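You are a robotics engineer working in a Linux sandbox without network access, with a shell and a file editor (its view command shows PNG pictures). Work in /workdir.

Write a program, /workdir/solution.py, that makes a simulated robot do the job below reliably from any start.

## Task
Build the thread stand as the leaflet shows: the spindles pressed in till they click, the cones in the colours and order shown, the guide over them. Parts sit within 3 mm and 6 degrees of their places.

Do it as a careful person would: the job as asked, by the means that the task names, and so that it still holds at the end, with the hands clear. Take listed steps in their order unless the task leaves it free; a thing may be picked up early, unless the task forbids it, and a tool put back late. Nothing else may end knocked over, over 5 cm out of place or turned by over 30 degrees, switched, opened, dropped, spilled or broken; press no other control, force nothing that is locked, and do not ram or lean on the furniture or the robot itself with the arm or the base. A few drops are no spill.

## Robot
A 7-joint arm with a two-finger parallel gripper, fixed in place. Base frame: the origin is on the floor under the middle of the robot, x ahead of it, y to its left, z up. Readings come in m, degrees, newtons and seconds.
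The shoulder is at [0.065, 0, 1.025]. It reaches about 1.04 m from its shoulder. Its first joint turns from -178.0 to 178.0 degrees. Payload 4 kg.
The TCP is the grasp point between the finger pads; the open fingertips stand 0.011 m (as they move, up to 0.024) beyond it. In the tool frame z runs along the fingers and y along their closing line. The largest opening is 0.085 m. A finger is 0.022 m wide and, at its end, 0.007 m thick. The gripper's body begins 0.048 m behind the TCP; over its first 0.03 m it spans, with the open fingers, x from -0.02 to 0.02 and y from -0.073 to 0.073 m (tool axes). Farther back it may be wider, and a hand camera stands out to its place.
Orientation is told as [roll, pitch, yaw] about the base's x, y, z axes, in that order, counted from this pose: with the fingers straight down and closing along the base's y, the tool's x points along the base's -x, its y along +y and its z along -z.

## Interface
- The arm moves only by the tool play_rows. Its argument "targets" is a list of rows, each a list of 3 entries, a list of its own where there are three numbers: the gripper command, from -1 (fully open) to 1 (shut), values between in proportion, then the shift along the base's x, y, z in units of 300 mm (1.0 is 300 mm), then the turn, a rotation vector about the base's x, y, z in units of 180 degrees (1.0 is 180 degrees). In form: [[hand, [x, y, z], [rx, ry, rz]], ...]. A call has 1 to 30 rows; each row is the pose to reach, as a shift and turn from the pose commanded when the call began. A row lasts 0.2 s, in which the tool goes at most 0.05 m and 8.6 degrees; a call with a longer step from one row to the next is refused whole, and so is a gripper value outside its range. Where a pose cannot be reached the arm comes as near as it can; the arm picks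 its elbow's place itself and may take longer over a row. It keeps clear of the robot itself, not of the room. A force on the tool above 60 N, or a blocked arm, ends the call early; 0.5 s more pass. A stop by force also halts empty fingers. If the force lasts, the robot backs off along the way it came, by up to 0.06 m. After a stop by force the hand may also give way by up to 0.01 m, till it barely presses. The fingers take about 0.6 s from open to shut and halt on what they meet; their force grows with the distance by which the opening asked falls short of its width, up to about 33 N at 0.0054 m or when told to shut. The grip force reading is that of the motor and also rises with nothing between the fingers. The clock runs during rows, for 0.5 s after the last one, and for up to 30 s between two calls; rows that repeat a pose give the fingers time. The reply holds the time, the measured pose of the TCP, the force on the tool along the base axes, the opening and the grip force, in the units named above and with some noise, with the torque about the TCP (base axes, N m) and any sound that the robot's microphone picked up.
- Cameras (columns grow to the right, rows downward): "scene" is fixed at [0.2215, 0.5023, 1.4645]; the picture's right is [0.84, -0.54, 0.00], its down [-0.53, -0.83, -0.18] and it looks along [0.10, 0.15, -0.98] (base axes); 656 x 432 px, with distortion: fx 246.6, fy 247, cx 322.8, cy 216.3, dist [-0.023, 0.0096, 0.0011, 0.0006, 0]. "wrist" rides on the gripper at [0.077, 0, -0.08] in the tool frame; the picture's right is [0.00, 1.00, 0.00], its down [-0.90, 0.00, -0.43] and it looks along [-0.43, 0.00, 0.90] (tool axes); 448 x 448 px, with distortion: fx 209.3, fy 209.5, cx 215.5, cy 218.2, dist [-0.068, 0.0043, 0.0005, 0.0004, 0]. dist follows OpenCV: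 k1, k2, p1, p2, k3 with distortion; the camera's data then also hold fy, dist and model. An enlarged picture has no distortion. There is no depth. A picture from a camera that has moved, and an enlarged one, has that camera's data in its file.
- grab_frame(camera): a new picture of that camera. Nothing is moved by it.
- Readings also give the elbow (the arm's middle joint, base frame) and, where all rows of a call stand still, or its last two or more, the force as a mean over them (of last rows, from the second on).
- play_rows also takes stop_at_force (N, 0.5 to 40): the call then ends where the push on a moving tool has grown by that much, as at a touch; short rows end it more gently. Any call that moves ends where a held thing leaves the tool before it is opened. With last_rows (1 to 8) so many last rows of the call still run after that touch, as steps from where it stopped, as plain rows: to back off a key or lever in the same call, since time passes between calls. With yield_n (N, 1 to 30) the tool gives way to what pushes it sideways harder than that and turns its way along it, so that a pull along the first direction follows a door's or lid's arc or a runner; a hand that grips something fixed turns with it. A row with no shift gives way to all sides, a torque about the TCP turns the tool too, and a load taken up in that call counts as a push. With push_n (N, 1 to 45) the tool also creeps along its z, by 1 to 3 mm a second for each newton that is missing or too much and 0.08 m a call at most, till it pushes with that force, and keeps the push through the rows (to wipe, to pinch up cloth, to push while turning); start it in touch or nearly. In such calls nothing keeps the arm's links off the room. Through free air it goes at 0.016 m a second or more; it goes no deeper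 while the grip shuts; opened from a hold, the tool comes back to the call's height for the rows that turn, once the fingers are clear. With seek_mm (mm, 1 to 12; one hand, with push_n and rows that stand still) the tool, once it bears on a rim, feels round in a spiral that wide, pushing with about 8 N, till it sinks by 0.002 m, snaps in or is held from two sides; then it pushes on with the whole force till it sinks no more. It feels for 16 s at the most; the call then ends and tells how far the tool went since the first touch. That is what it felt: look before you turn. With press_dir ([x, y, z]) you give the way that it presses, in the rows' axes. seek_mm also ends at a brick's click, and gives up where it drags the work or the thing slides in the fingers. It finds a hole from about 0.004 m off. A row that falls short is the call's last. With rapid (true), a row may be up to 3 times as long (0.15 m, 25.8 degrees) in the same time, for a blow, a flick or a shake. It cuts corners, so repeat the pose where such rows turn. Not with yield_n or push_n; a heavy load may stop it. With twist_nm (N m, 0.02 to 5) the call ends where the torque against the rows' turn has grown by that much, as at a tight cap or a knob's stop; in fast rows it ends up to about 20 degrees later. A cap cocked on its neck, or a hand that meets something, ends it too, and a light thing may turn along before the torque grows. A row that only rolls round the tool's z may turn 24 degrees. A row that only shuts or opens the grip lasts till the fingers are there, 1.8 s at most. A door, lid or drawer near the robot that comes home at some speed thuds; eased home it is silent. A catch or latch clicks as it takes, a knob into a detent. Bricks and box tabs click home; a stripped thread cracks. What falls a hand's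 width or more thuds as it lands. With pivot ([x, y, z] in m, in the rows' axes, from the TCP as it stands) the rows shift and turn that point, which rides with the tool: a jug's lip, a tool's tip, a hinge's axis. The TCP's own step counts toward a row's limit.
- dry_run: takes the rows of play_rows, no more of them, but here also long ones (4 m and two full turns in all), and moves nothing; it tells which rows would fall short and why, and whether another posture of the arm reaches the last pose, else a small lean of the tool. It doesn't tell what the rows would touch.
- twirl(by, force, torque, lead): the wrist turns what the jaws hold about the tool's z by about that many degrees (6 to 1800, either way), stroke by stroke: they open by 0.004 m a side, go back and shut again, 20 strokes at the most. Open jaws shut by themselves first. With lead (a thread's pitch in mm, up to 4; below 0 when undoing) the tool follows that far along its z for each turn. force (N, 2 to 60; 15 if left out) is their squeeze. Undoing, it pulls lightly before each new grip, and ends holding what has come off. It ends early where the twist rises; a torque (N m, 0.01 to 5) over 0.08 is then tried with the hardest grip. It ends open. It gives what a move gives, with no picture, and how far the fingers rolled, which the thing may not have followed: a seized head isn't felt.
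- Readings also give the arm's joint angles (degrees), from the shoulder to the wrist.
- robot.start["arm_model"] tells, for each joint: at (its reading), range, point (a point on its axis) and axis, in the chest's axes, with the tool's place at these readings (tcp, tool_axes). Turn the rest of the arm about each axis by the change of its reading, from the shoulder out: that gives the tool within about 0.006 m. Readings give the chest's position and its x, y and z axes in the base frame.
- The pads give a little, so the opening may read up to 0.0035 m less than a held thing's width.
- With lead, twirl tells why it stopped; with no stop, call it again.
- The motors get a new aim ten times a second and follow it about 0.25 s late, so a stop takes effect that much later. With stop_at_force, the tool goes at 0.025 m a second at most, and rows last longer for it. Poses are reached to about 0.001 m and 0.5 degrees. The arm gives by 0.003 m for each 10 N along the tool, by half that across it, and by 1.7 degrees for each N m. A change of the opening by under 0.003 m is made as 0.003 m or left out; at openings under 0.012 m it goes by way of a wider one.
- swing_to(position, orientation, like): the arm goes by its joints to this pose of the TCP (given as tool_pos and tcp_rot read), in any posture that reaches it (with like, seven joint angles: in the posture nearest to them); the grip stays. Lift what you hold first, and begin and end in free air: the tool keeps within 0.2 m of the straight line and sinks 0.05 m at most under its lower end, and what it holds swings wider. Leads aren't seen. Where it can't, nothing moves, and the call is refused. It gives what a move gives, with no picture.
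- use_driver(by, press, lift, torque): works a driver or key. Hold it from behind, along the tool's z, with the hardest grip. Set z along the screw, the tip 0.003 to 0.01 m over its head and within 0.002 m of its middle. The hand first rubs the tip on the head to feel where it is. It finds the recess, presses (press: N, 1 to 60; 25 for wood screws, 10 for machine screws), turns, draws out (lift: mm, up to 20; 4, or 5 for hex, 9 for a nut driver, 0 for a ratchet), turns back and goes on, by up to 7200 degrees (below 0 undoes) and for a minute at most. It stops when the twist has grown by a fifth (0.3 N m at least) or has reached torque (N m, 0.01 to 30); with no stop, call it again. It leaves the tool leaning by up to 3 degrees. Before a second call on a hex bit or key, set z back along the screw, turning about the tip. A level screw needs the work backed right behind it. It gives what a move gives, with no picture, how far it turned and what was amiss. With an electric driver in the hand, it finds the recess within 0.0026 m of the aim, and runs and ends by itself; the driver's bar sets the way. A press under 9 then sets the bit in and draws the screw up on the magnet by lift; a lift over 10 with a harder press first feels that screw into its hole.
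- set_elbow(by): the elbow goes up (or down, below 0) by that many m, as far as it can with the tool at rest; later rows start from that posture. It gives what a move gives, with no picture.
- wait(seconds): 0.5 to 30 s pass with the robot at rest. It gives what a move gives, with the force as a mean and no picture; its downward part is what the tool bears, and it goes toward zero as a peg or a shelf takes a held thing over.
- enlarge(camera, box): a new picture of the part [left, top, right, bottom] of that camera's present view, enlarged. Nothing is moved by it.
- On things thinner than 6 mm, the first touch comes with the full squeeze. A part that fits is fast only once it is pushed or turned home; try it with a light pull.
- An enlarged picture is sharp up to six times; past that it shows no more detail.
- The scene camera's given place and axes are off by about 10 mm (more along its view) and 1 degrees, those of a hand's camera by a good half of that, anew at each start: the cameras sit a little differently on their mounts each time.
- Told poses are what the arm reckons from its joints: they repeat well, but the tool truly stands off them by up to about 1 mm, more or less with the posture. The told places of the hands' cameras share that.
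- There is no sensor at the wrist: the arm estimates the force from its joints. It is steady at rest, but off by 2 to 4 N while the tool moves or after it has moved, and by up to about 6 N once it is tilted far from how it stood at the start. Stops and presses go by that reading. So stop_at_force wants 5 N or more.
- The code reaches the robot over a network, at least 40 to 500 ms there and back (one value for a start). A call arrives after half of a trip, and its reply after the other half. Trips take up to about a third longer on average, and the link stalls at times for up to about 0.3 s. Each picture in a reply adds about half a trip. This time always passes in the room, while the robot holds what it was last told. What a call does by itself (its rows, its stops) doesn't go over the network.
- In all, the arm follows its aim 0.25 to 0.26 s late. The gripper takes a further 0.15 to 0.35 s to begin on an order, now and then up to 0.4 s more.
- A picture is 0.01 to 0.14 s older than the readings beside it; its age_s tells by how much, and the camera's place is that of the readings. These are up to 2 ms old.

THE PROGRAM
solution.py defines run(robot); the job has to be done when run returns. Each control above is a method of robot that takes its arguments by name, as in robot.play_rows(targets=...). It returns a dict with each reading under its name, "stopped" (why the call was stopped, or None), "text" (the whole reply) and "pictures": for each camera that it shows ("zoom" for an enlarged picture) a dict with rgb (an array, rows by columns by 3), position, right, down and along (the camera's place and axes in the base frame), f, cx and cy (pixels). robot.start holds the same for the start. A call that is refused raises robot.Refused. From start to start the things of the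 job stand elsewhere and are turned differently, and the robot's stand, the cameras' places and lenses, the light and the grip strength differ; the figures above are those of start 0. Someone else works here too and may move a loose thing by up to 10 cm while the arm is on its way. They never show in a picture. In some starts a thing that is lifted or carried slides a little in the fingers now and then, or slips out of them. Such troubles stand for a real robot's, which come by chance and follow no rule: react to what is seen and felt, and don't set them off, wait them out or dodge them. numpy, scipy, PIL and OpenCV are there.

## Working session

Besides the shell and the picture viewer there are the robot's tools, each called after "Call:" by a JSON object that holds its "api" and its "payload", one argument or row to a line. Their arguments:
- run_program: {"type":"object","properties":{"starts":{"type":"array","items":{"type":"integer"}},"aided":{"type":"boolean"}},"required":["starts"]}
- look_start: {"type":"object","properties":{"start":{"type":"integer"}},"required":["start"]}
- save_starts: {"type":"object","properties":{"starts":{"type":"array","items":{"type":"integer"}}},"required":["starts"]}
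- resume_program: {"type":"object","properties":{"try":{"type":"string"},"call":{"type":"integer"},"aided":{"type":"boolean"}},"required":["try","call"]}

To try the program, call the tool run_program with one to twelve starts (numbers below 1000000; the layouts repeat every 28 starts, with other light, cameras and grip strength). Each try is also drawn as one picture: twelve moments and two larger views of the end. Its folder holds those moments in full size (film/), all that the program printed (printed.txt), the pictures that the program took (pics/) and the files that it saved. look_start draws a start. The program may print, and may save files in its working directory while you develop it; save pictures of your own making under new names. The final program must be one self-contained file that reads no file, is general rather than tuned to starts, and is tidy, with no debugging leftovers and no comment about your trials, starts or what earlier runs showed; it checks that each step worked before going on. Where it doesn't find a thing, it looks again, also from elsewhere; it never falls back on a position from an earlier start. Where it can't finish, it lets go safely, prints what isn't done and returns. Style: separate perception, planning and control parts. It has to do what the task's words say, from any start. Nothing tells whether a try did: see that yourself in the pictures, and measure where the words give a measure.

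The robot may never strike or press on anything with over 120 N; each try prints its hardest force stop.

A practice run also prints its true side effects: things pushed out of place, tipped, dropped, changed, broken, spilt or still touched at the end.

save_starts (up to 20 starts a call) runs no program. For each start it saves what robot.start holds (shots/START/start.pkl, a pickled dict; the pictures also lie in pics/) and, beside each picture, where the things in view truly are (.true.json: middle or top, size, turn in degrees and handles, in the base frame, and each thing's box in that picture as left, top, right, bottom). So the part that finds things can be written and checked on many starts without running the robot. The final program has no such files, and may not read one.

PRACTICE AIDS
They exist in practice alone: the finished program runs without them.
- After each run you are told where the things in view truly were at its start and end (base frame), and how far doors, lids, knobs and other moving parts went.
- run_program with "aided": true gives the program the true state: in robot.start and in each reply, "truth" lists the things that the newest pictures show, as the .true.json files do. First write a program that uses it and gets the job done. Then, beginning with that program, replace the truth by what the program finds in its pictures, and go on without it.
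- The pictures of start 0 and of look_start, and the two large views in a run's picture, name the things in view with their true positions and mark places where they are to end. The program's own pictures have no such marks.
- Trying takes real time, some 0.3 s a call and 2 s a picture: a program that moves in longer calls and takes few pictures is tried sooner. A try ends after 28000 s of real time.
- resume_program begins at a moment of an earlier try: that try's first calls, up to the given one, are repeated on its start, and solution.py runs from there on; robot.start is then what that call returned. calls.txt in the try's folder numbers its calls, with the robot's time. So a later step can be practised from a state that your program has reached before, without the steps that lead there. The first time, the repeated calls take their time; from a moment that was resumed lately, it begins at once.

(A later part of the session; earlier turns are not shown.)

View /workdir/tmp/z2.png

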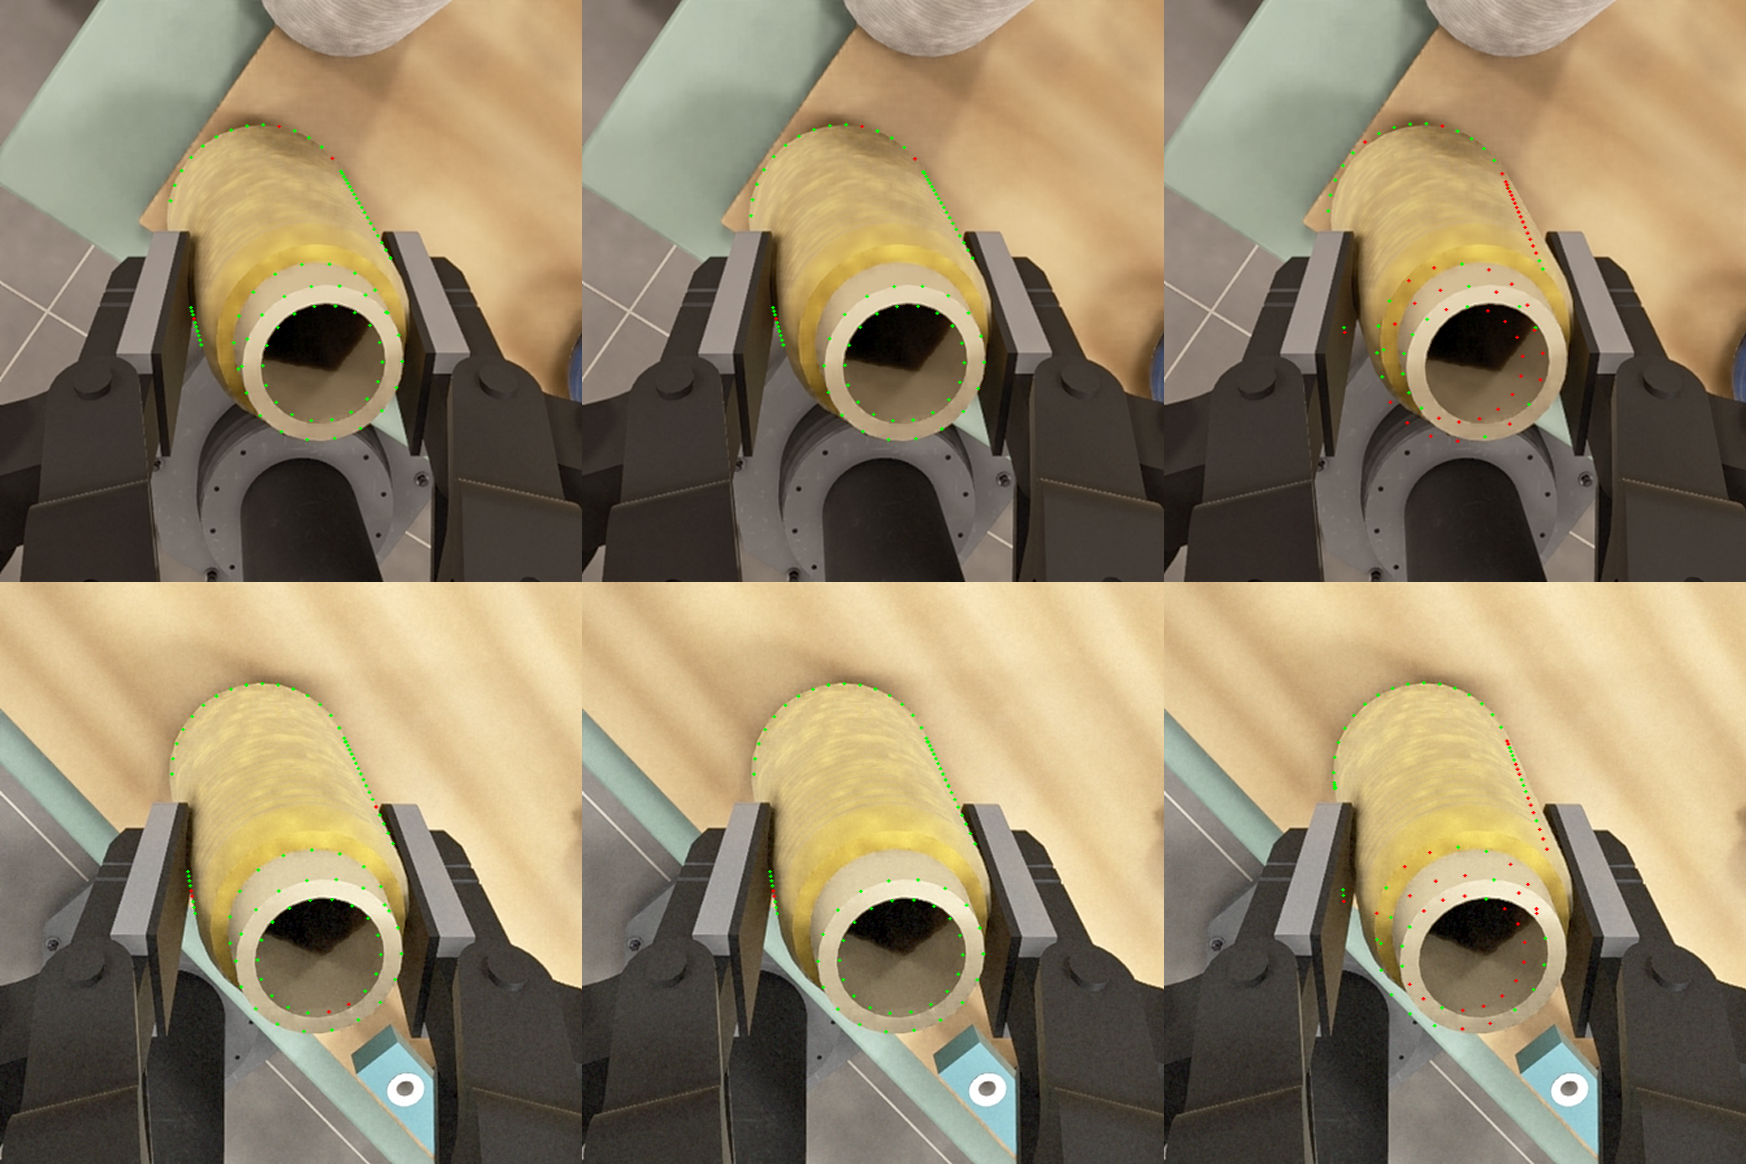

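```bash
cd /workdir && wc -l src/*.py && cat src/g_job.py
```

```text
   241 src/a_geometry.py
   236 src/b_kit.py
   310 src/c_vision.py
   312 src/d_search.py
   452 src/e_planning.py
   259 src/f_control.py
   444 src/g_job.py
  2254 total
from f_control import *  # LINK

# ======================================================================================================
# The job
# ======================================================================================================

# Viewpoints in the table's frame: the point looked at and the camera's place (mm), and the hand's roll (degrees).
BASE_LOOK = ((0, -30, 0), (0, -70, 440), 0)
LEAFLET_LOOKS = [((30, 110, 90), (30, -190, 420), 0), ((60, 110, 50), (120, -150, 330), 0)]
SIDE_LOOKS = [((-250, -40, 20), (-290, -70, 360), 60), ((0, -70, 0), (150, -200, 240), 0),
              ((170, -50, 0), (260, -90, 300), -70)]
CORNER_LOOKS = [((280, -140, 0), (240, -150, 330), 0), ((290, 130, 0), (300, 20, 330), 0),
                ((-280, 130, 20), (-270, -10, 340), 0), ((-280, -140, 20), (-250, -170, 330), 0)]
STAND_LOOKS = [((0, -15, 120), (-110, -260, 380), 0), ((0, -15, 120), (150, -250, 380), 0)]


class Job:
    """Runs the steps of the leaflet, and starts a step afresh after each setback."""
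    MOST_IDLE = 30          # steps in a row that bring no further part into its place
    MOST_MISSES = 3         # setbacks with a part in the hand before it is parked, and then before it is put back
    CENTRED = 1.8           # how far off its spindle a cone may seem to stand when it is let go, mm
    STILL_CENTRED = 3.0     # the same when the whole stand is seen from afar

    def __init__(self, robot):
        self.arm = Arm(robot)
        self.hand, self.eyes = Hand(self.arm), Eyes(robot, self.arm)
        self.world = self.planner = None
        self.first_views = []     # those of the survey
        self.held = None          # the load while a part is in the hand
        self.gripped = None       # that part's pose in the tool's frame when it was gripped, or after a slide
        self.taken_at = None      # the tool's pose over the place that it came from
        self.bound_for = None     # the seat that it is meant for
        self.misses = 0           # the setbacks since it was taken
        self.lost_at = None       # where a missing part was last known
        self.goal = None          # the tool pose at which a part is being taken or left
        self.inspected = False    # whether the stand has been looked over since it last changed

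    # Getting about

    @property
    def load(self):
        return self.held or Load(max(self.arm.width, self.arm.opening))

    def try_going(self, tool):
        way = self.planner.route(self.arm.joints, self.arm.aim, tool, self.load)
        if way:
            self.planner.failed.append(tool)    # until it is reached
            self.arm.move(way[0])
            self.planner.failed.pop()
        return bool(way)

    def go(self, tool):
        if not self.try_going(tool):
            raise Setback("there is no free way for the arm")

    def rise(self, height):
        """Goes straight up as far toward a height as the arm can."""
        arm = self.arm
        for share in (1, 0.6, 0.3):
            higher = shifted(arm.aim, UP * share * max(height - arm.aim[2, 3], 10 * MM))
            if arm.kinematics.follow(arm.joints, arm.kinematics.sweep([arm.aim, higher])) is not None:
                arm.move([higher])
                return

    def repose(self):
        """Brings the empty hand high over the table and the arm into its best posture."""
        arm, (hub, joints) = self.arm, self.planner.hub()
        cramped, arm.held_up = arm.held_up or arm.kinematics.freedom(arm.joints).min() < 1, False
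        if not (cramped and self.planner.is_aloft(arm.aim)) and not self.try_going(hub):
            self.rise(hub[2, 3])
            if not self.planner.is_aloft(arm.aim):
                raise Setback("the arm can't get clear of the work")
        if np.abs(arm.joints - joints).max() > 8 * DEG:
            arm.swing(hub, joints)

    def go_to_any(self, tools):
        """Goes to one of the first tool poses that it can reach, if need be from its best posture, and returns it."""
        for tool in tools[:6]:
            if self.try_going(tool):
                return tool
        self.repose()
        return next((tool for tool in tools[:30] if self.try_going(tool)), None)

    def looks(self, stations, subject=None):
        """Views from those of the viewpoints that the arm can get to; enlarged to hold the subject's points, if any."""
        views, self.arm.opening = [], FULL_WIDTH
        for aim, eye, roll in stations:
            aim, eye = apply(self.world.table, np.array([aim, eye]) * MM)
            if self.go_to_any(self.planner.viewpoints(aim, eye, roll * DEG, self.eyes.mount)) is not None:
                views.append(self.eyes.look() if subject is None else self.eyes.look_closely(subject))
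        return views

    # Finding things

    def first_sight_of_base(self):
        """The base's rough pose; the arm is turned aside if it doesn't show."""
        start = self.arm.joints
        for aside in (0, -25, -50, 15):
            if aside:
                joints = start + np.eye(7)[0] * aside * DEG
                self.arm.swing(shifted(self.arm.kinematics.forward(joints)[0], UP * 100 * MM), joints)
            for look in (self.eyes.look_from_above, self.eyes.look):
                base = find_base(look())
                if base is not None:
                    return base
        raise Setback("the base is nowhere to be seen")

    def read_leaflet(self, views):
        """Finds the leaflet and returns the order of the cones in it; the views that it takes join the given ones."""
        world = self.world
        for station in LEAFLET_LOOKS:
            views += self.looks([station])
            world.leaflet = find_leaflet(views, world.base)
            if world.leaflet is not None:
                close = self.eyes.look_closely(on_leaflet(world.leaflet, rectangle((-30, 130), (10, 110), 0)))
                order = read_cone_order(close, world.leaflet)
                if order:
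                    return order
        raise Setback("the leaflet can't be read")

    def survey(self):
        """Finds the base, reads the leaflet, corrects the hand camera's mount and finds the parts."""
        base = self.first_sight_of_base()
        world = self.world = World(base, base)
        self.planner = Planner(self.arm.kinematics, world)
        self.repose()
        views = self.looks([BASE_LOOK])
        if not track_base(views, world, (15, 15, 15, 1, 1, 2)):
            raise Setback("the hand's camera doesn't see the base")
        world.table = world.base
        order = self.read_leaflet(views)
        views += self.looks(SIDE_LOOKS)
        base = calibrate(views, world.base)
        world.table = world.base = pose(base[:3, 3], axes_from(UP, base[:3, 0]))
        leaflet = find_leaflet(views, world.base)
        world.leaflet = world.leaflet if leaflet is None else leaflet
        self.eyes.camera.white = paper_white(views, world.leaflet)
        Search(views, world).find_missing()
        if world.missing():
            Search(views + self.looks(CORNER_LOOKS), world).find_missing()
        world.seats, self.first_views = stand_seats(order), views[::-1]

    def forget(self, part):
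        self.lost_at = part.middle
        self.world.parts.remove(part)
        self.world.unseat(part)

    def looks_again(self):
        """Views from where those of the survey were taken, each with its forerunner."""
        views, self.arm.opening = [], FULL_WIDTH
        for earlier in self.first_views:
            if self.go_to_any([earlier.tool]) is not None:
                views.append(self.eyes.look())
                views[-1].earlier = earlier
        return views

    def search_rounds(self):
        """Views for a search: round where a part was lost, as in the survey, and of the table's corners."""
        if self.lost_at is not None and (SPINDLES, "steel") not in self.world.missing():
            spot = apply(inverse(self.world.table), self.lost_at) / MM * (1, 1, 0)
            yield self.looks([(spot, spot + (x, -70, 330), roll) for x, roll in ((-90, 30), (90, -30))])
        yield self.looks_again()
        yield self.looks(CORNER_LOOKS)

    def search(self):
        """Looks for missing parts, from ever more places."""
        world, views = self.world, []
        for more in self.search_rounds():
            for view in more:
                for part in vanished(view, world):
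                    self.forget(part)
            views += more
            Search(views, world).find_missing()
            if not world.missing():
                break
        self.lost_at = None

    # Moving a part

    def plan(self, parts, seats):
        """The best transfer that the arm can carry out, from its present posture or from its best one."""
        hub, best_joints = self.planner.hub()
        for way in self.planner.options(parts, seats):
            if self.planner.rehearse(self.arm.joints, self.arm.aim, way):
                return way
            if self.planner.rehearse(best_joints, hub, way):
                self.repose()
                return way
        self.forget(parts[0])
        raise Setback(f"there is no way to take the {seats[0].kind.name}")

    def approach(self, way):
        """Goes to a part, makes sure that it and its neighbours are still there, and returns the tool pose to take it."""
        part, expected = way.part, way.part.pose
        self.go(raised(way.take, -HOVER))
        views = self.eyes.look_at(part.kind, part.pose)
        gone = [] if relocate(views, self.world, part) else [part]
        gone += [other for other in vanished(views[0], self.world) if other is not part]
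        for other in gone:
            self.forget(other)
        tool = part.pose @ inverse(expected) @ way.take
        if gone or np.linalg.norm((tool - way.take)[:3, 3]) > 7 * MM:
            self.goal = None
            raise Setback("a part isn't where it was")
        return tool

    def take(self, way):
        """Picks a part up, and sees how it lies in the hand before it leaves its place."""
        arm, part, load = self.arm, way.part, way.load
        arm.opening = opening = min(way.grip.width + way.opening, FULL_WIDTH)
        self.goal = way.take
        tool = self.approach(way)
        self.hand.grip(tool, way.grip.width)
        self.held, self.taken_at, self.bound_for, self.misses = load, shifted(tool, UP * way.lift), way.seat, 0
        expected = shifted(arm.pose @ load.held, -UP * self.hand.height_over(tool))
        views = self.eyes.look_at(part.kind, expected)
        load.held = self.gripped = locate_gripped(views, part.kind.shape, expected, self.world.bodies(part))
        part.pose = views[-1].tool @ load.held
        self.world.unseat(part)
        self.hand.lift(way.lift, opening)

    def places_for(self, part):
        """Sets of seats for the held part, the most wanted first; the last is where it came from."""
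        if self.misses < self.MOST_MISSES:
            yield [self.bound_for]
            yield [seat for seat in self.world.next_seats() if seat.takes(part)]
        yield self.planner.parkings(part)
        yield [self.planner.parking(part, part.pose)]

    def choose_seat(self):
        """Where to leave the held part, and the tool's pose there."""
        for seats in self.places_for(self.held.part):
            found = self.planner.delivery(self.arm.joints, self.arm.aim, self.held, seats)
            if found:
                return found
        raise Setback("there is no place to leave the part")

    def measure_load(self, views):
        """Sees how the part lies in the hand, and returns how far that is from what was thought."""
        load, shape = self.held, self.held.part.kind.shape
        held = locate_in_hand(views, shape, self.gripped)
        if held is None:
            raise Setback("the part doesn't show in the hand")
        for view in views:
            view.covers.append((shape, view.tool @ held))
        if shape.travel(self.gripped, held) > 3 * MM:
            self.gripped = held
        slide, load.held = shape.travel(load.held, held), held
        return slide

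    def carry(self):
        """Brings the held part over its seat, and looks at it and at the base there."""
        load = self.held
        for _ in range(3):
            self.bound_for, self.goal = self.choose_seat()
            self.go(shifted(self.goal, UP * (self.bound_for.entry + LIFT)))
            views = self.eyes.look_at(load.part.kind, self.arm.pose @ load.held)
            if self.measure_load(views) < 15 * MM:
                track_base(views[:1], self.world, (3, 3, 2, 0.1, 0.1, 1), load.part)
                return
        raise Setback("the part keeps sliding in the fingers")

    def sight(self, seat):
        """Measures the held part and the seat's mouth together, from two places."""
        world, load, shape = self.world, self.held, seat.kind.shape
        leave = self.planner.aligned(self.arm.aim, load, seat)
        end = shape.corners[np.linalg.norm(shape.corners, axis=1) < 115 * MM]
        mouth = world.mouth_of(seat) + heading(np.arange(4) * np.pi / 2) * 14 * MM
        views = []
        for tool in self.planner.sights(load, leave, seat, self.eyes.from_pose):
            self.go(tool)
            points = np.vstack([apply(self.arm.pose @ load.held, end), mouth])
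            views.append(self.eyes.look_closely(points, seat.kind.detail * MM))
        views.append(self.eyes.look())
        self.measure_load(views)
        if not locate_mouth(views, world, seat, load.part) and not self.misses:
            raise Setback(f"the seat of the {seat.name} doesn't show clearly")

    def check(self, seat, views, slack):
        """Makes sure that a seat's part sits right; if it doesn't, it counts as loose or as missing."""
        part = seat.part
        frame, borne = locate_seated(views, self.world, part)
        if borne < 0.4:
            self.forget(part)
            raise Setback(f"the {seat.name} isn't in its seat")
        if not sits_right(self.world, seat, frame, slack + 0.4 * seat.amiss):
            self.world.unseat(part)
            part.pose, seat.amiss = frame, seat.amiss + 1
            raise Setback(f"the {seat.name} doesn't sit right")
        if part.kind is MASTS:
            part.pose = frame

    def release(self, place):
        """Lets go of the held part, which then stands at a pose, and returns views of it."""
        load, self.held, self.goal = self.held, None, None
        load.part.pose = place
        self.hand.let_go(load.width + OPEN_TO_LEAVE)
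        return self.eyes.look_at(load.part.kind, place)

    def bring_over(self, seat):
        """Lines the held part up just over a seat, and returns the tool pose at which it will be home."""
        leave = self.planner.aligned(self.arm.aim, self.held, seat)
        self.go(shifted(leave, UP * (seat.entry + OVER)))
        return leave

    def fit(self, seat):
        load = self.held
        self.sight(seat)
        self.hand.insert(self.bring_over(seat), seat, load.held[:3, 3], tries=1 + 6 * self.misses)
        seat.part, seat.pressed, self.inspected = load.part, self.arm.clicked, False
        views = self.release(self.world.place_of(seat))
        if not seat.pressed:
            self.check(seat, views, self.CENTRED)
        self.planner.failed, self.planner.parked = [], 0

    def park(self, seat):
        load = self.held
        self.hand.lower(self.bring_over(seat), seat.entry, np.zeros(3))
        self.planner.parked += 1
        if not relocate(self.release(self.arm.pose @ load.held), self.world, load.part):
            self.forget(load.part)
            raise Setback(f"the {seat.name} isn't where it was left")

    def put_back(self):
        """Sets the held part down by feel where it was taken, or else on whatever is under it."""
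        arm, load = self.arm, self.held
        if self.misses == 2 * self.MOST_MISSES:
            self.try_going(self.taken_at)
        arm.feel(arm.aim, -UP, creep(self.hand.height_over(self.world.table)), Hand.TOUCH)
        self.release(arm.pose @ load.held)
        self.forget(load.part)

    def deliver(self):
        """Puts the held part into its seat, or down on a free place, and checks that it is there."""
        if self.misses >= 2 * self.MOST_MISSES:
            self.put_back()
        else:
            self.carry()
            (self.fit if self.bound_for in self.world.seats else self.park)(self.bound_for)

    def press_home(self, seat):
        """Presses a part that stands in its seat, but hasn't clicked, with the fingertips."""
        self.arm.opening, tools = 0, self.planner.pressings(seat.part)
        above = self.go_to_any(shifted(tools, UP * 2 * GAP))
        seat.pressed = above is not None and self.hand.press(shifted(above, -UP * 2 * GAP))
        if not seat.pressed:
            self.forget(seat.part)
            raise Setback(f"the {seat.name} can't be pressed home")

    # The whole

    def take_stock(self, setback):
        """After a setback: gives things time to come to rest, and notes whether the part has left the hand."""
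        print(f"Setback: {setback}")
        if self.arm.held_up:
            self.lost_at = self.arm.pose[:3, 3]
        if self.goal is not None:
            self.planner.failed.append(self.goal)
            self.goal = None
        if self.held is None:
            return
        self.misses += 1
        self.arm.wait(1)
        if not self.arm.holds:
            if self.arm.held_width is not None:
                self.held.part.pose = self.arm.pose @ self.held.held
                self.forget(self.held.part)
            self.held = self.arm.held_width = None

    def inspect(self):
        """Looks the stand over, and empties the seats whose parts don't sit right."""
        world = self.world
        shown = [seat for seat in world.seats if seat.part is not None and seat.kind in (CONES, MASTS, GUIDES)]
        bodies = [(BASE, world.base)] + [(seat.kind.shape, seat.part.pose) for seat in shown]
        views = self.looks(STAND_LOOKS, np.vstack([apply(frame, shape.corners) for shape, frame in bodies]))
        if not track_base(views, world, (3, 3, 2, 0.1, 0.1, 1)):
            raise Setback("the stand doesn't show")
        for seat in shown:
            self.check(seat, views, self.STILL_CENTRED)
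        self.inspected = True

    def advance(self):
        """Does the next thing that is due. Returns whether there is more to do."""
        world = self.world
        if world is None or not world.seats:
            self.survey()
        elif self.held is not None:
            self.deliver()
        elif self.arm.held_up:
            self.repose()
        elif self.lost_at is not None:
            self.search()
        elif unpressed := [seat for seat in world.seats if seat.part is not None and not seat.done]:
            self.press_home(unpressed[0])
        elif not self.inspected and all(seat.kind is MASTS for seat in world.next_seats()):
            self.inspect()
        elif seats := world.next_seats():
            parts = [part for part in world.loose() if any(seat.takes(part) for seat in seats)]
            if not parts:
                self.search()
                raise Setback(f"no {seats[0].name} is at hand")
            self.take(self.plan(parts, seats))
        else:
            return False
        return True

    def build(self):
        """Goes on until the stand is built, or until it no longer makes any progress."""
        idle = best = 0
        while idle < self.MOST_IDLE:
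            try:
                if not self.advance():
                    return
            except Setback as setback:
                self.take_stock(setback)
            placed = sum(seat.done for seat in self.world.seats) if self.world else 0
            idle, best = (0, placed) if placed > best else (idle + 1, best)

    def withdraw(self):
        """Empties the hand and takes it clear of the work."""
        self.misses = max(self.misses, self.MOST_MISSES)
        for _ in range(3 * self.MOST_MISSES):
            try:
                if self.held is not None:
                    self.deliver()
                if self.planner is not None:
                    self.repose()
                return
            except Setback as setback:
                self.take_stock(setback)
        print("The hand may not be clear of the work.")

    def report(self):
        if self.world is None or not self.world.seats:
            return "Nothing is built, as the kit and its leaflet couldn't be made out."
        undone = [seat.name for seat in self.world.seats if not seat.done]
        return f"Not in place: {', '.join(undone)}." if undone else "The thread stand is built."


def run(robot):
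    job = Job(robot)
    job.build()
    job.withdraw()
    print(job.report())
```

```bash
cd /workdir && cat src/f_control.py
```

```text
from e_planning import *  # LINK

# ======================================================================================================
# Control
# ======================================================================================================

READ_AXES = np.diag([-1.0, 1.0, -1.0])   # the tool's axes where its orientation reads 0, 0, 0
FULL_WIDTH = 85                          # the fingers' largest opening, mm
OVER = 6 * MM                            # how far over a seat's mouth the felt way down begins
# Where to try a mouth, one place after the other: at its middle, then on two rings round it.
HOPS = np.vstack([np.zeros(3), heading(np.arange(6) * 60 * DEG) * 1.8 * MM,
                  heading((np.arange(6) + 0.5) * 60 * DEG) * 3.2 * MM])


class Setback(Exception):
    """A step didn't work out, and can be tried again after a new look."""


class Arm:
    """Moves the tool and the fingers, and keeps the latest readings.

    aim, opening: the commanded pose and the commanded opening (mm); pose, width: the measured ones.
    offset: the steady shift and turn, in base axes, from the pose that is read to the one that the camera tells.
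    """

    def __init__(self, robot):
        self.robot, self.kinematics = robot, Kinematics(robot.start)
        self.clicked, self.held_up, self.held_width, self.offset = False, False, None, np.zeros((2, 3))
        self.note(robot.start)
        self.aim, self.opening = self.pose, FULL_WIDTH

    def note(self, reply):
        axes = Rotation.from_euler("xyz", reply["tcp_rot"], degrees=True).as_matrix() @ READ_AXES
        self.reading, self.joints = pose(reply["tool_pos"], axes), np.radians(reply["joint angles"])
        self.width, self.force = reply["width"] / MM, np.array(reply["wrist_force"])
        self.stopped = reply["stopped"] or ("out of reach" if "out of reach" in reply.get("text", "") else None)
        self.clicked |= "snap" in str(reply.get("heard"))

    def call(self, control, **arguments):
        try:
            self.note(control(**arguments))
        except self.robot.Refused as refusal:
            raise Setback(f"the robot refused a move ({refusal})") from refusal

    @property
    def pose(self):
        return pose(self.reading[:3, 3] + self.offset[0], turn(self.offset[1]) @ self.reading[:3, :3])

    @property
    def holds(self):
        return self.held_width is not None and self.width > 0.35 * self.held_width

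    def off(self, tool):
        return np.linalg.norm((self.pose - tool)[:3, 3])

    def play(self, tools, **options):
        """Runs through tool poses that are a row apart. Returns whether it got to the last one without a stop."""
        fingers = float(1 - 2 * self.opening / FULL_WIDTH)
        for first in range(0, len(tools), 30):
            batch = tools[first:first + 30]
            shifts, turns = (batch[:, :3, 3] - self.aim[:3, 3]) / 0.3, turn_between(self.aim, batch) / np.pi
            rows = [[fingers, shift.tolist(), turn_.tolist()] for shift, turn_ in zip(shifts, turns)]
            self.call(self.robot.play_rows, targets=rows, **options)
            self.aim = self.pose if self.stopped else batch[-1]
            if self.held_width is not None and not self.holds:
                raise Setback("the part slipped out of the fingers")
            if self.stopped:
                return False
        return True

    def move(self, stops, pace=1.0, fingers_first=False):
        """Goes through the stops in free air and comes to rest."""
        stops = [self.aim] + [b for a, b in itertools.pairwise([self.aim, *stops]) if np.abs(a - b).max() > 1e-5]
        tools = self.kinematics.sweep(stops, eased=True, pace=pace) if len(stops) > 1 else np.array(stops)
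        if not self.play(np.array([self.aim] * fingers_first + [*tools, tools[-1]])) or self.off(tools[-1]) > 7 * MM:
            self.held_up, reason = True, self.stopped or "it touched something"
            self.back_off([stops[0], *tools])
            raise Setback(f"the arm was held up ({reason})")
        gap = (self.pose - self.aim)[:3, 3]
        self.aim = shifted(self.aim, gap if np.linalg.norm(gap) > 2.5 * MM else 0.25 * gap)

    def back_off(self, tools):
        """Goes back a little along the tool poses that it has just failed to run through."""
        gaps = np.array([self.off(tool) for tool in tools])
        passed = [tool for tool, gap in zip(tools[:gaps.argmin()], gaps) if gap > 20 * MM]
        if self.play(self.kinematics.sweep([self.aim, passed[-1] if passed else tools[0]], eased=True, pace=0.5)):
            self.aim = self.pose

    def feel(self, start, way, depths, force):
        """Goes to a nearby pose and from there through the depths along a direction, till it meets the force."""
        tools = [*self.kinematics.sweep([self.aim, start]), *shifted(start, np.multiply.outer(depths, way))]
        free = self.play(np.array(tools), stop_at_force=force)
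        if not free:
            self.aim = shifted(start, way * ((self.pose - start)[:3, 3] @ way))
        return free

    def shift(self, by):
        """A short straight step, in touch or not."""
        self.play(np.array([shifted(self.aim, by)] * 2))

    def ease_off(self):
        """Stops pushing on what the tool touches."""
        if self.off(self.aim) > 2.5 * MM:
            self.move([self.pose], pace=0.3)

    def shut(self):
        self.opening = 0
        self.play(np.array([self.aim] * 2))

    def wait(self, seconds):
        self.call(self.robot.wait, seconds=seconds)

    def swing(self, tool, joints):
        """Goes by the joints to a pose and a posture."""
        angles = Rotation.from_matrix(tool[:3, :3] @ READ_AXES).as_euler("xyz", degrees=True)
        self.call(self.robot.swing_to, position=tool[:3, 3].tolist(), orientation=angles.tolist(),
                  like=np.degrees(joints).tolist())
        self.aim = tool if self.off(tool) < 2.5 * MM else self.pose


def creep(length, slowly=0.0):
    """Depths for a felt move over a length, in short steps over its first stretch."""
    return np.r_[np.arange(2 * MM, slowly, 2 * MM), np.linspace(slowly, length, int((length - slowly) / (20 * MM)) + 2)[1:]]


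class Hand:
    """The moves that are made in touch with things."""
    TOUCH = 7           # force that counts as a touch, N
    PUSH = 16           # push that a gripped part bears without sliding in the fingers, N
    FIRM = 50           # hardest push with the fingertips, N

    def __init__(self, arm):
        self.arm = arm

    def height_over(self, tool):
        return self.arm.pose[2, 3] - tool[2, 3]

    def grip(self, tool, width):
        """From where it hovers, goes to a tool pose and closes the fingers on a part of this width (mm)."""
        arm, hover, opening = self.arm, raised(tool, -HOVER), self.arm.opening
        arm.feel(hover, tool[:3, 2], creep(HOVER), self.TOUCH)
        if arm.off(tool) > 3 * MM:
            arm.move([hover], pace=0.5)
            raise Setback("the hand met something on its way to the part")
        arm.shut()
        if not max(width - 9, 0.35 * width) < arm.width < width + 5:
            self.let_go(opening)
            raise Setback("the fingers didn't close on the part")
        arm.held_width = width

    def lift(self, height, opening):
        """Lifts the gripped part; if it is caught, puts it back and opens to a width (mm)."""
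        arm, start = self.arm, self.arm.aim
        if not arm.feel(start, UP, creep(height), 2 * self.TOUCH):
            arm.move([start], pace=0.3)
            self.let_go(opening)
            raise Setback("the part is caught on something")

    def let_go(self, opening):
        """Opens to a width (mm) and backs away along the fingers."""
        arm = self.arm
        arm.ease_off()
        arm.opening, arm.held_width = min(opening, FULL_WIDTH), None
        arm.move([raised(arm.aim, -HOVER)], pace=0.6, fingers_first=True)

    def lower(self, tool, entry, foot):
        """Lowers the held part along the upright line through a tool pose, until it bears on something.

        foot: the part's lower end in the tool's frame, which is kept on its line though the tool leans a little.
        """
        arm = self.arm
        lean = (arm.aim - arm.pose)[:3, :3] @ foot
        start = pose(tool[:3, 3] + lean + UP * (entry + OVER), arm.aim[:3, :3])
        arm.feel(start, -UP, creep(OVER + entry + 16 * MM, slowly=2 * OVER), self.TOUCH)

    def insert(self, tool, seat, foot, tries):
        """From over its mouth, brings the held part into a seat, where the tool has this pose."""
        arm, arm.clicked = self.arm, False
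        for hop in HOPS[:tries]:
            self.lower(shifted(tool, hop), seat.entry, foot)
            if not arm.clicked and (seat.kind.clicks or self.height_over(tool) > 3 * MM):
                arm.feel(arm.aim, -UP, creep(self.height_over(tool) + 26 * MM, slowly=16 * MM), self.PUSH)
            if arm.clicked or self.height_over(tool) < seat.entry - 5 * MM:
                break
            arm.move([shifted(arm.aim, UP * (min(seat.entry, 15 * MM) + OVER))], pace=0.5)
        else:
            raise Setback(f"the {seat.name} didn't find its way in")
        if not arm.clicked and self.height_over(tool) > 4 * MM:
            if arm.feel(arm.aim, UP, creep(seat.entry + 2 * GAP - self.height_over(tool)), self.PUSH):
                raise Setback(f"the {seat.name} didn't go home")

    def press(self, tool):
        """From over a tool pose, pushes straight down with the shut fingertips, till it clicks or at the hardest.

        Returns whether what it pressed on is now as low as the pose says.
        """
        arm, arm.clicked, unloaded = self.arm, False, self.arm.force
        above = arm.aim
        arm.feel(above, -UP, creep(self.height_over(tool) + 12 * MM), self.TOUCH)
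        start = arm.pose
        for _ in range(16):
            missing = self.FIRM - (arm.force - unloaded)[2]
            if arm.clicked or missing < 1 or self.height_over(tool) < -7 * MM:
                break
            arm.shift((start - arm.pose)[:3, 3] * (1, 1, 0) - UP * np.clip(0.6 * missing, 1.5, 5) * MM)
        arm.ease_off()
        home = arm.clicked or abs(self.height_over(tool)) < 2.5 * MM
        arm.move([above], pace=0.5)
        return home


class Eyes:
    """Takes pictures with the hand's camera and the fixed one."""

    def __init__(self, robot, arm):
        self.robot, self.arm, self.camera = robot, arm, Camera()
        self.pairs = []     # for each picture so far, the tool's pose as read and the camera's as told
        self.latest = self.view(robot.start["pictures"]["wrist"])

    @property
    def mount(self):
        """The hand camera's pose in the tool's frame."""
        return inverse(self.latest.tool) @ self.latest.pose

    def hand(self):
        return hand_shape(int(round(self.arm.width)))

    def from_pose(self, tool):
        """A stand-in for the view from a tool pose, to tell what it would show."""
        return self.latest.carried(tool, self.hand())

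    def view(self, picture):
        view = View(picture, self.camera)
        self.pairs.append((self.arm.reading, view.told))
        told_mount, self.arm.offset = reconcile(*np.swapaxes(self.pairs, 0, 1))
        view.tool = view.told @ inverse(told_mount)
        view.covers = [(self.hand(), view.tool)]
        return view

    def look(self):
        self.latest = self.view(self.robot.grab_frame(camera="wrist")["pictures"]["wrist"])
        return self.latest

    def look_closely(self, points, detail=0.0):
        """An enlarged picture that holds the points, with pixels no finer than `detail` (m) there."""
        view = self.from_pose(self.arm.pose)
        pixels = np.clip(view.project(points), 0, view.size)
        finest = detail / view.pixel_size(points.mean(0)) * view.size.min()
        side = int(np.clip(max(np.ptp(pixels, axis=0).max() + 24, finest), view.size.min() / 5.5, view.size.min()))
        corner = np.clip((pixels.min(0) + pixels.max(0) - side) / 2, 0, view.size - side).astype(int)
        reply = self.robot.enlarge(camera="wrist", box=[*corner.tolist(), *(corner + side).tolist()])
        return self.view(reply["pictures"]["zoom"])

    def look_at(self, kind, frame):
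        """A whole picture, and an enlarged one of a part at this pose."""
        return [self.look(), self.look_closely(apply(frame, kind.shape.corners), kind.detail * MM)]

    def look_from_above(self):
        return View(self.robot.grab_frame(camera="scene")["pictures"]["scene"], Camera())
```

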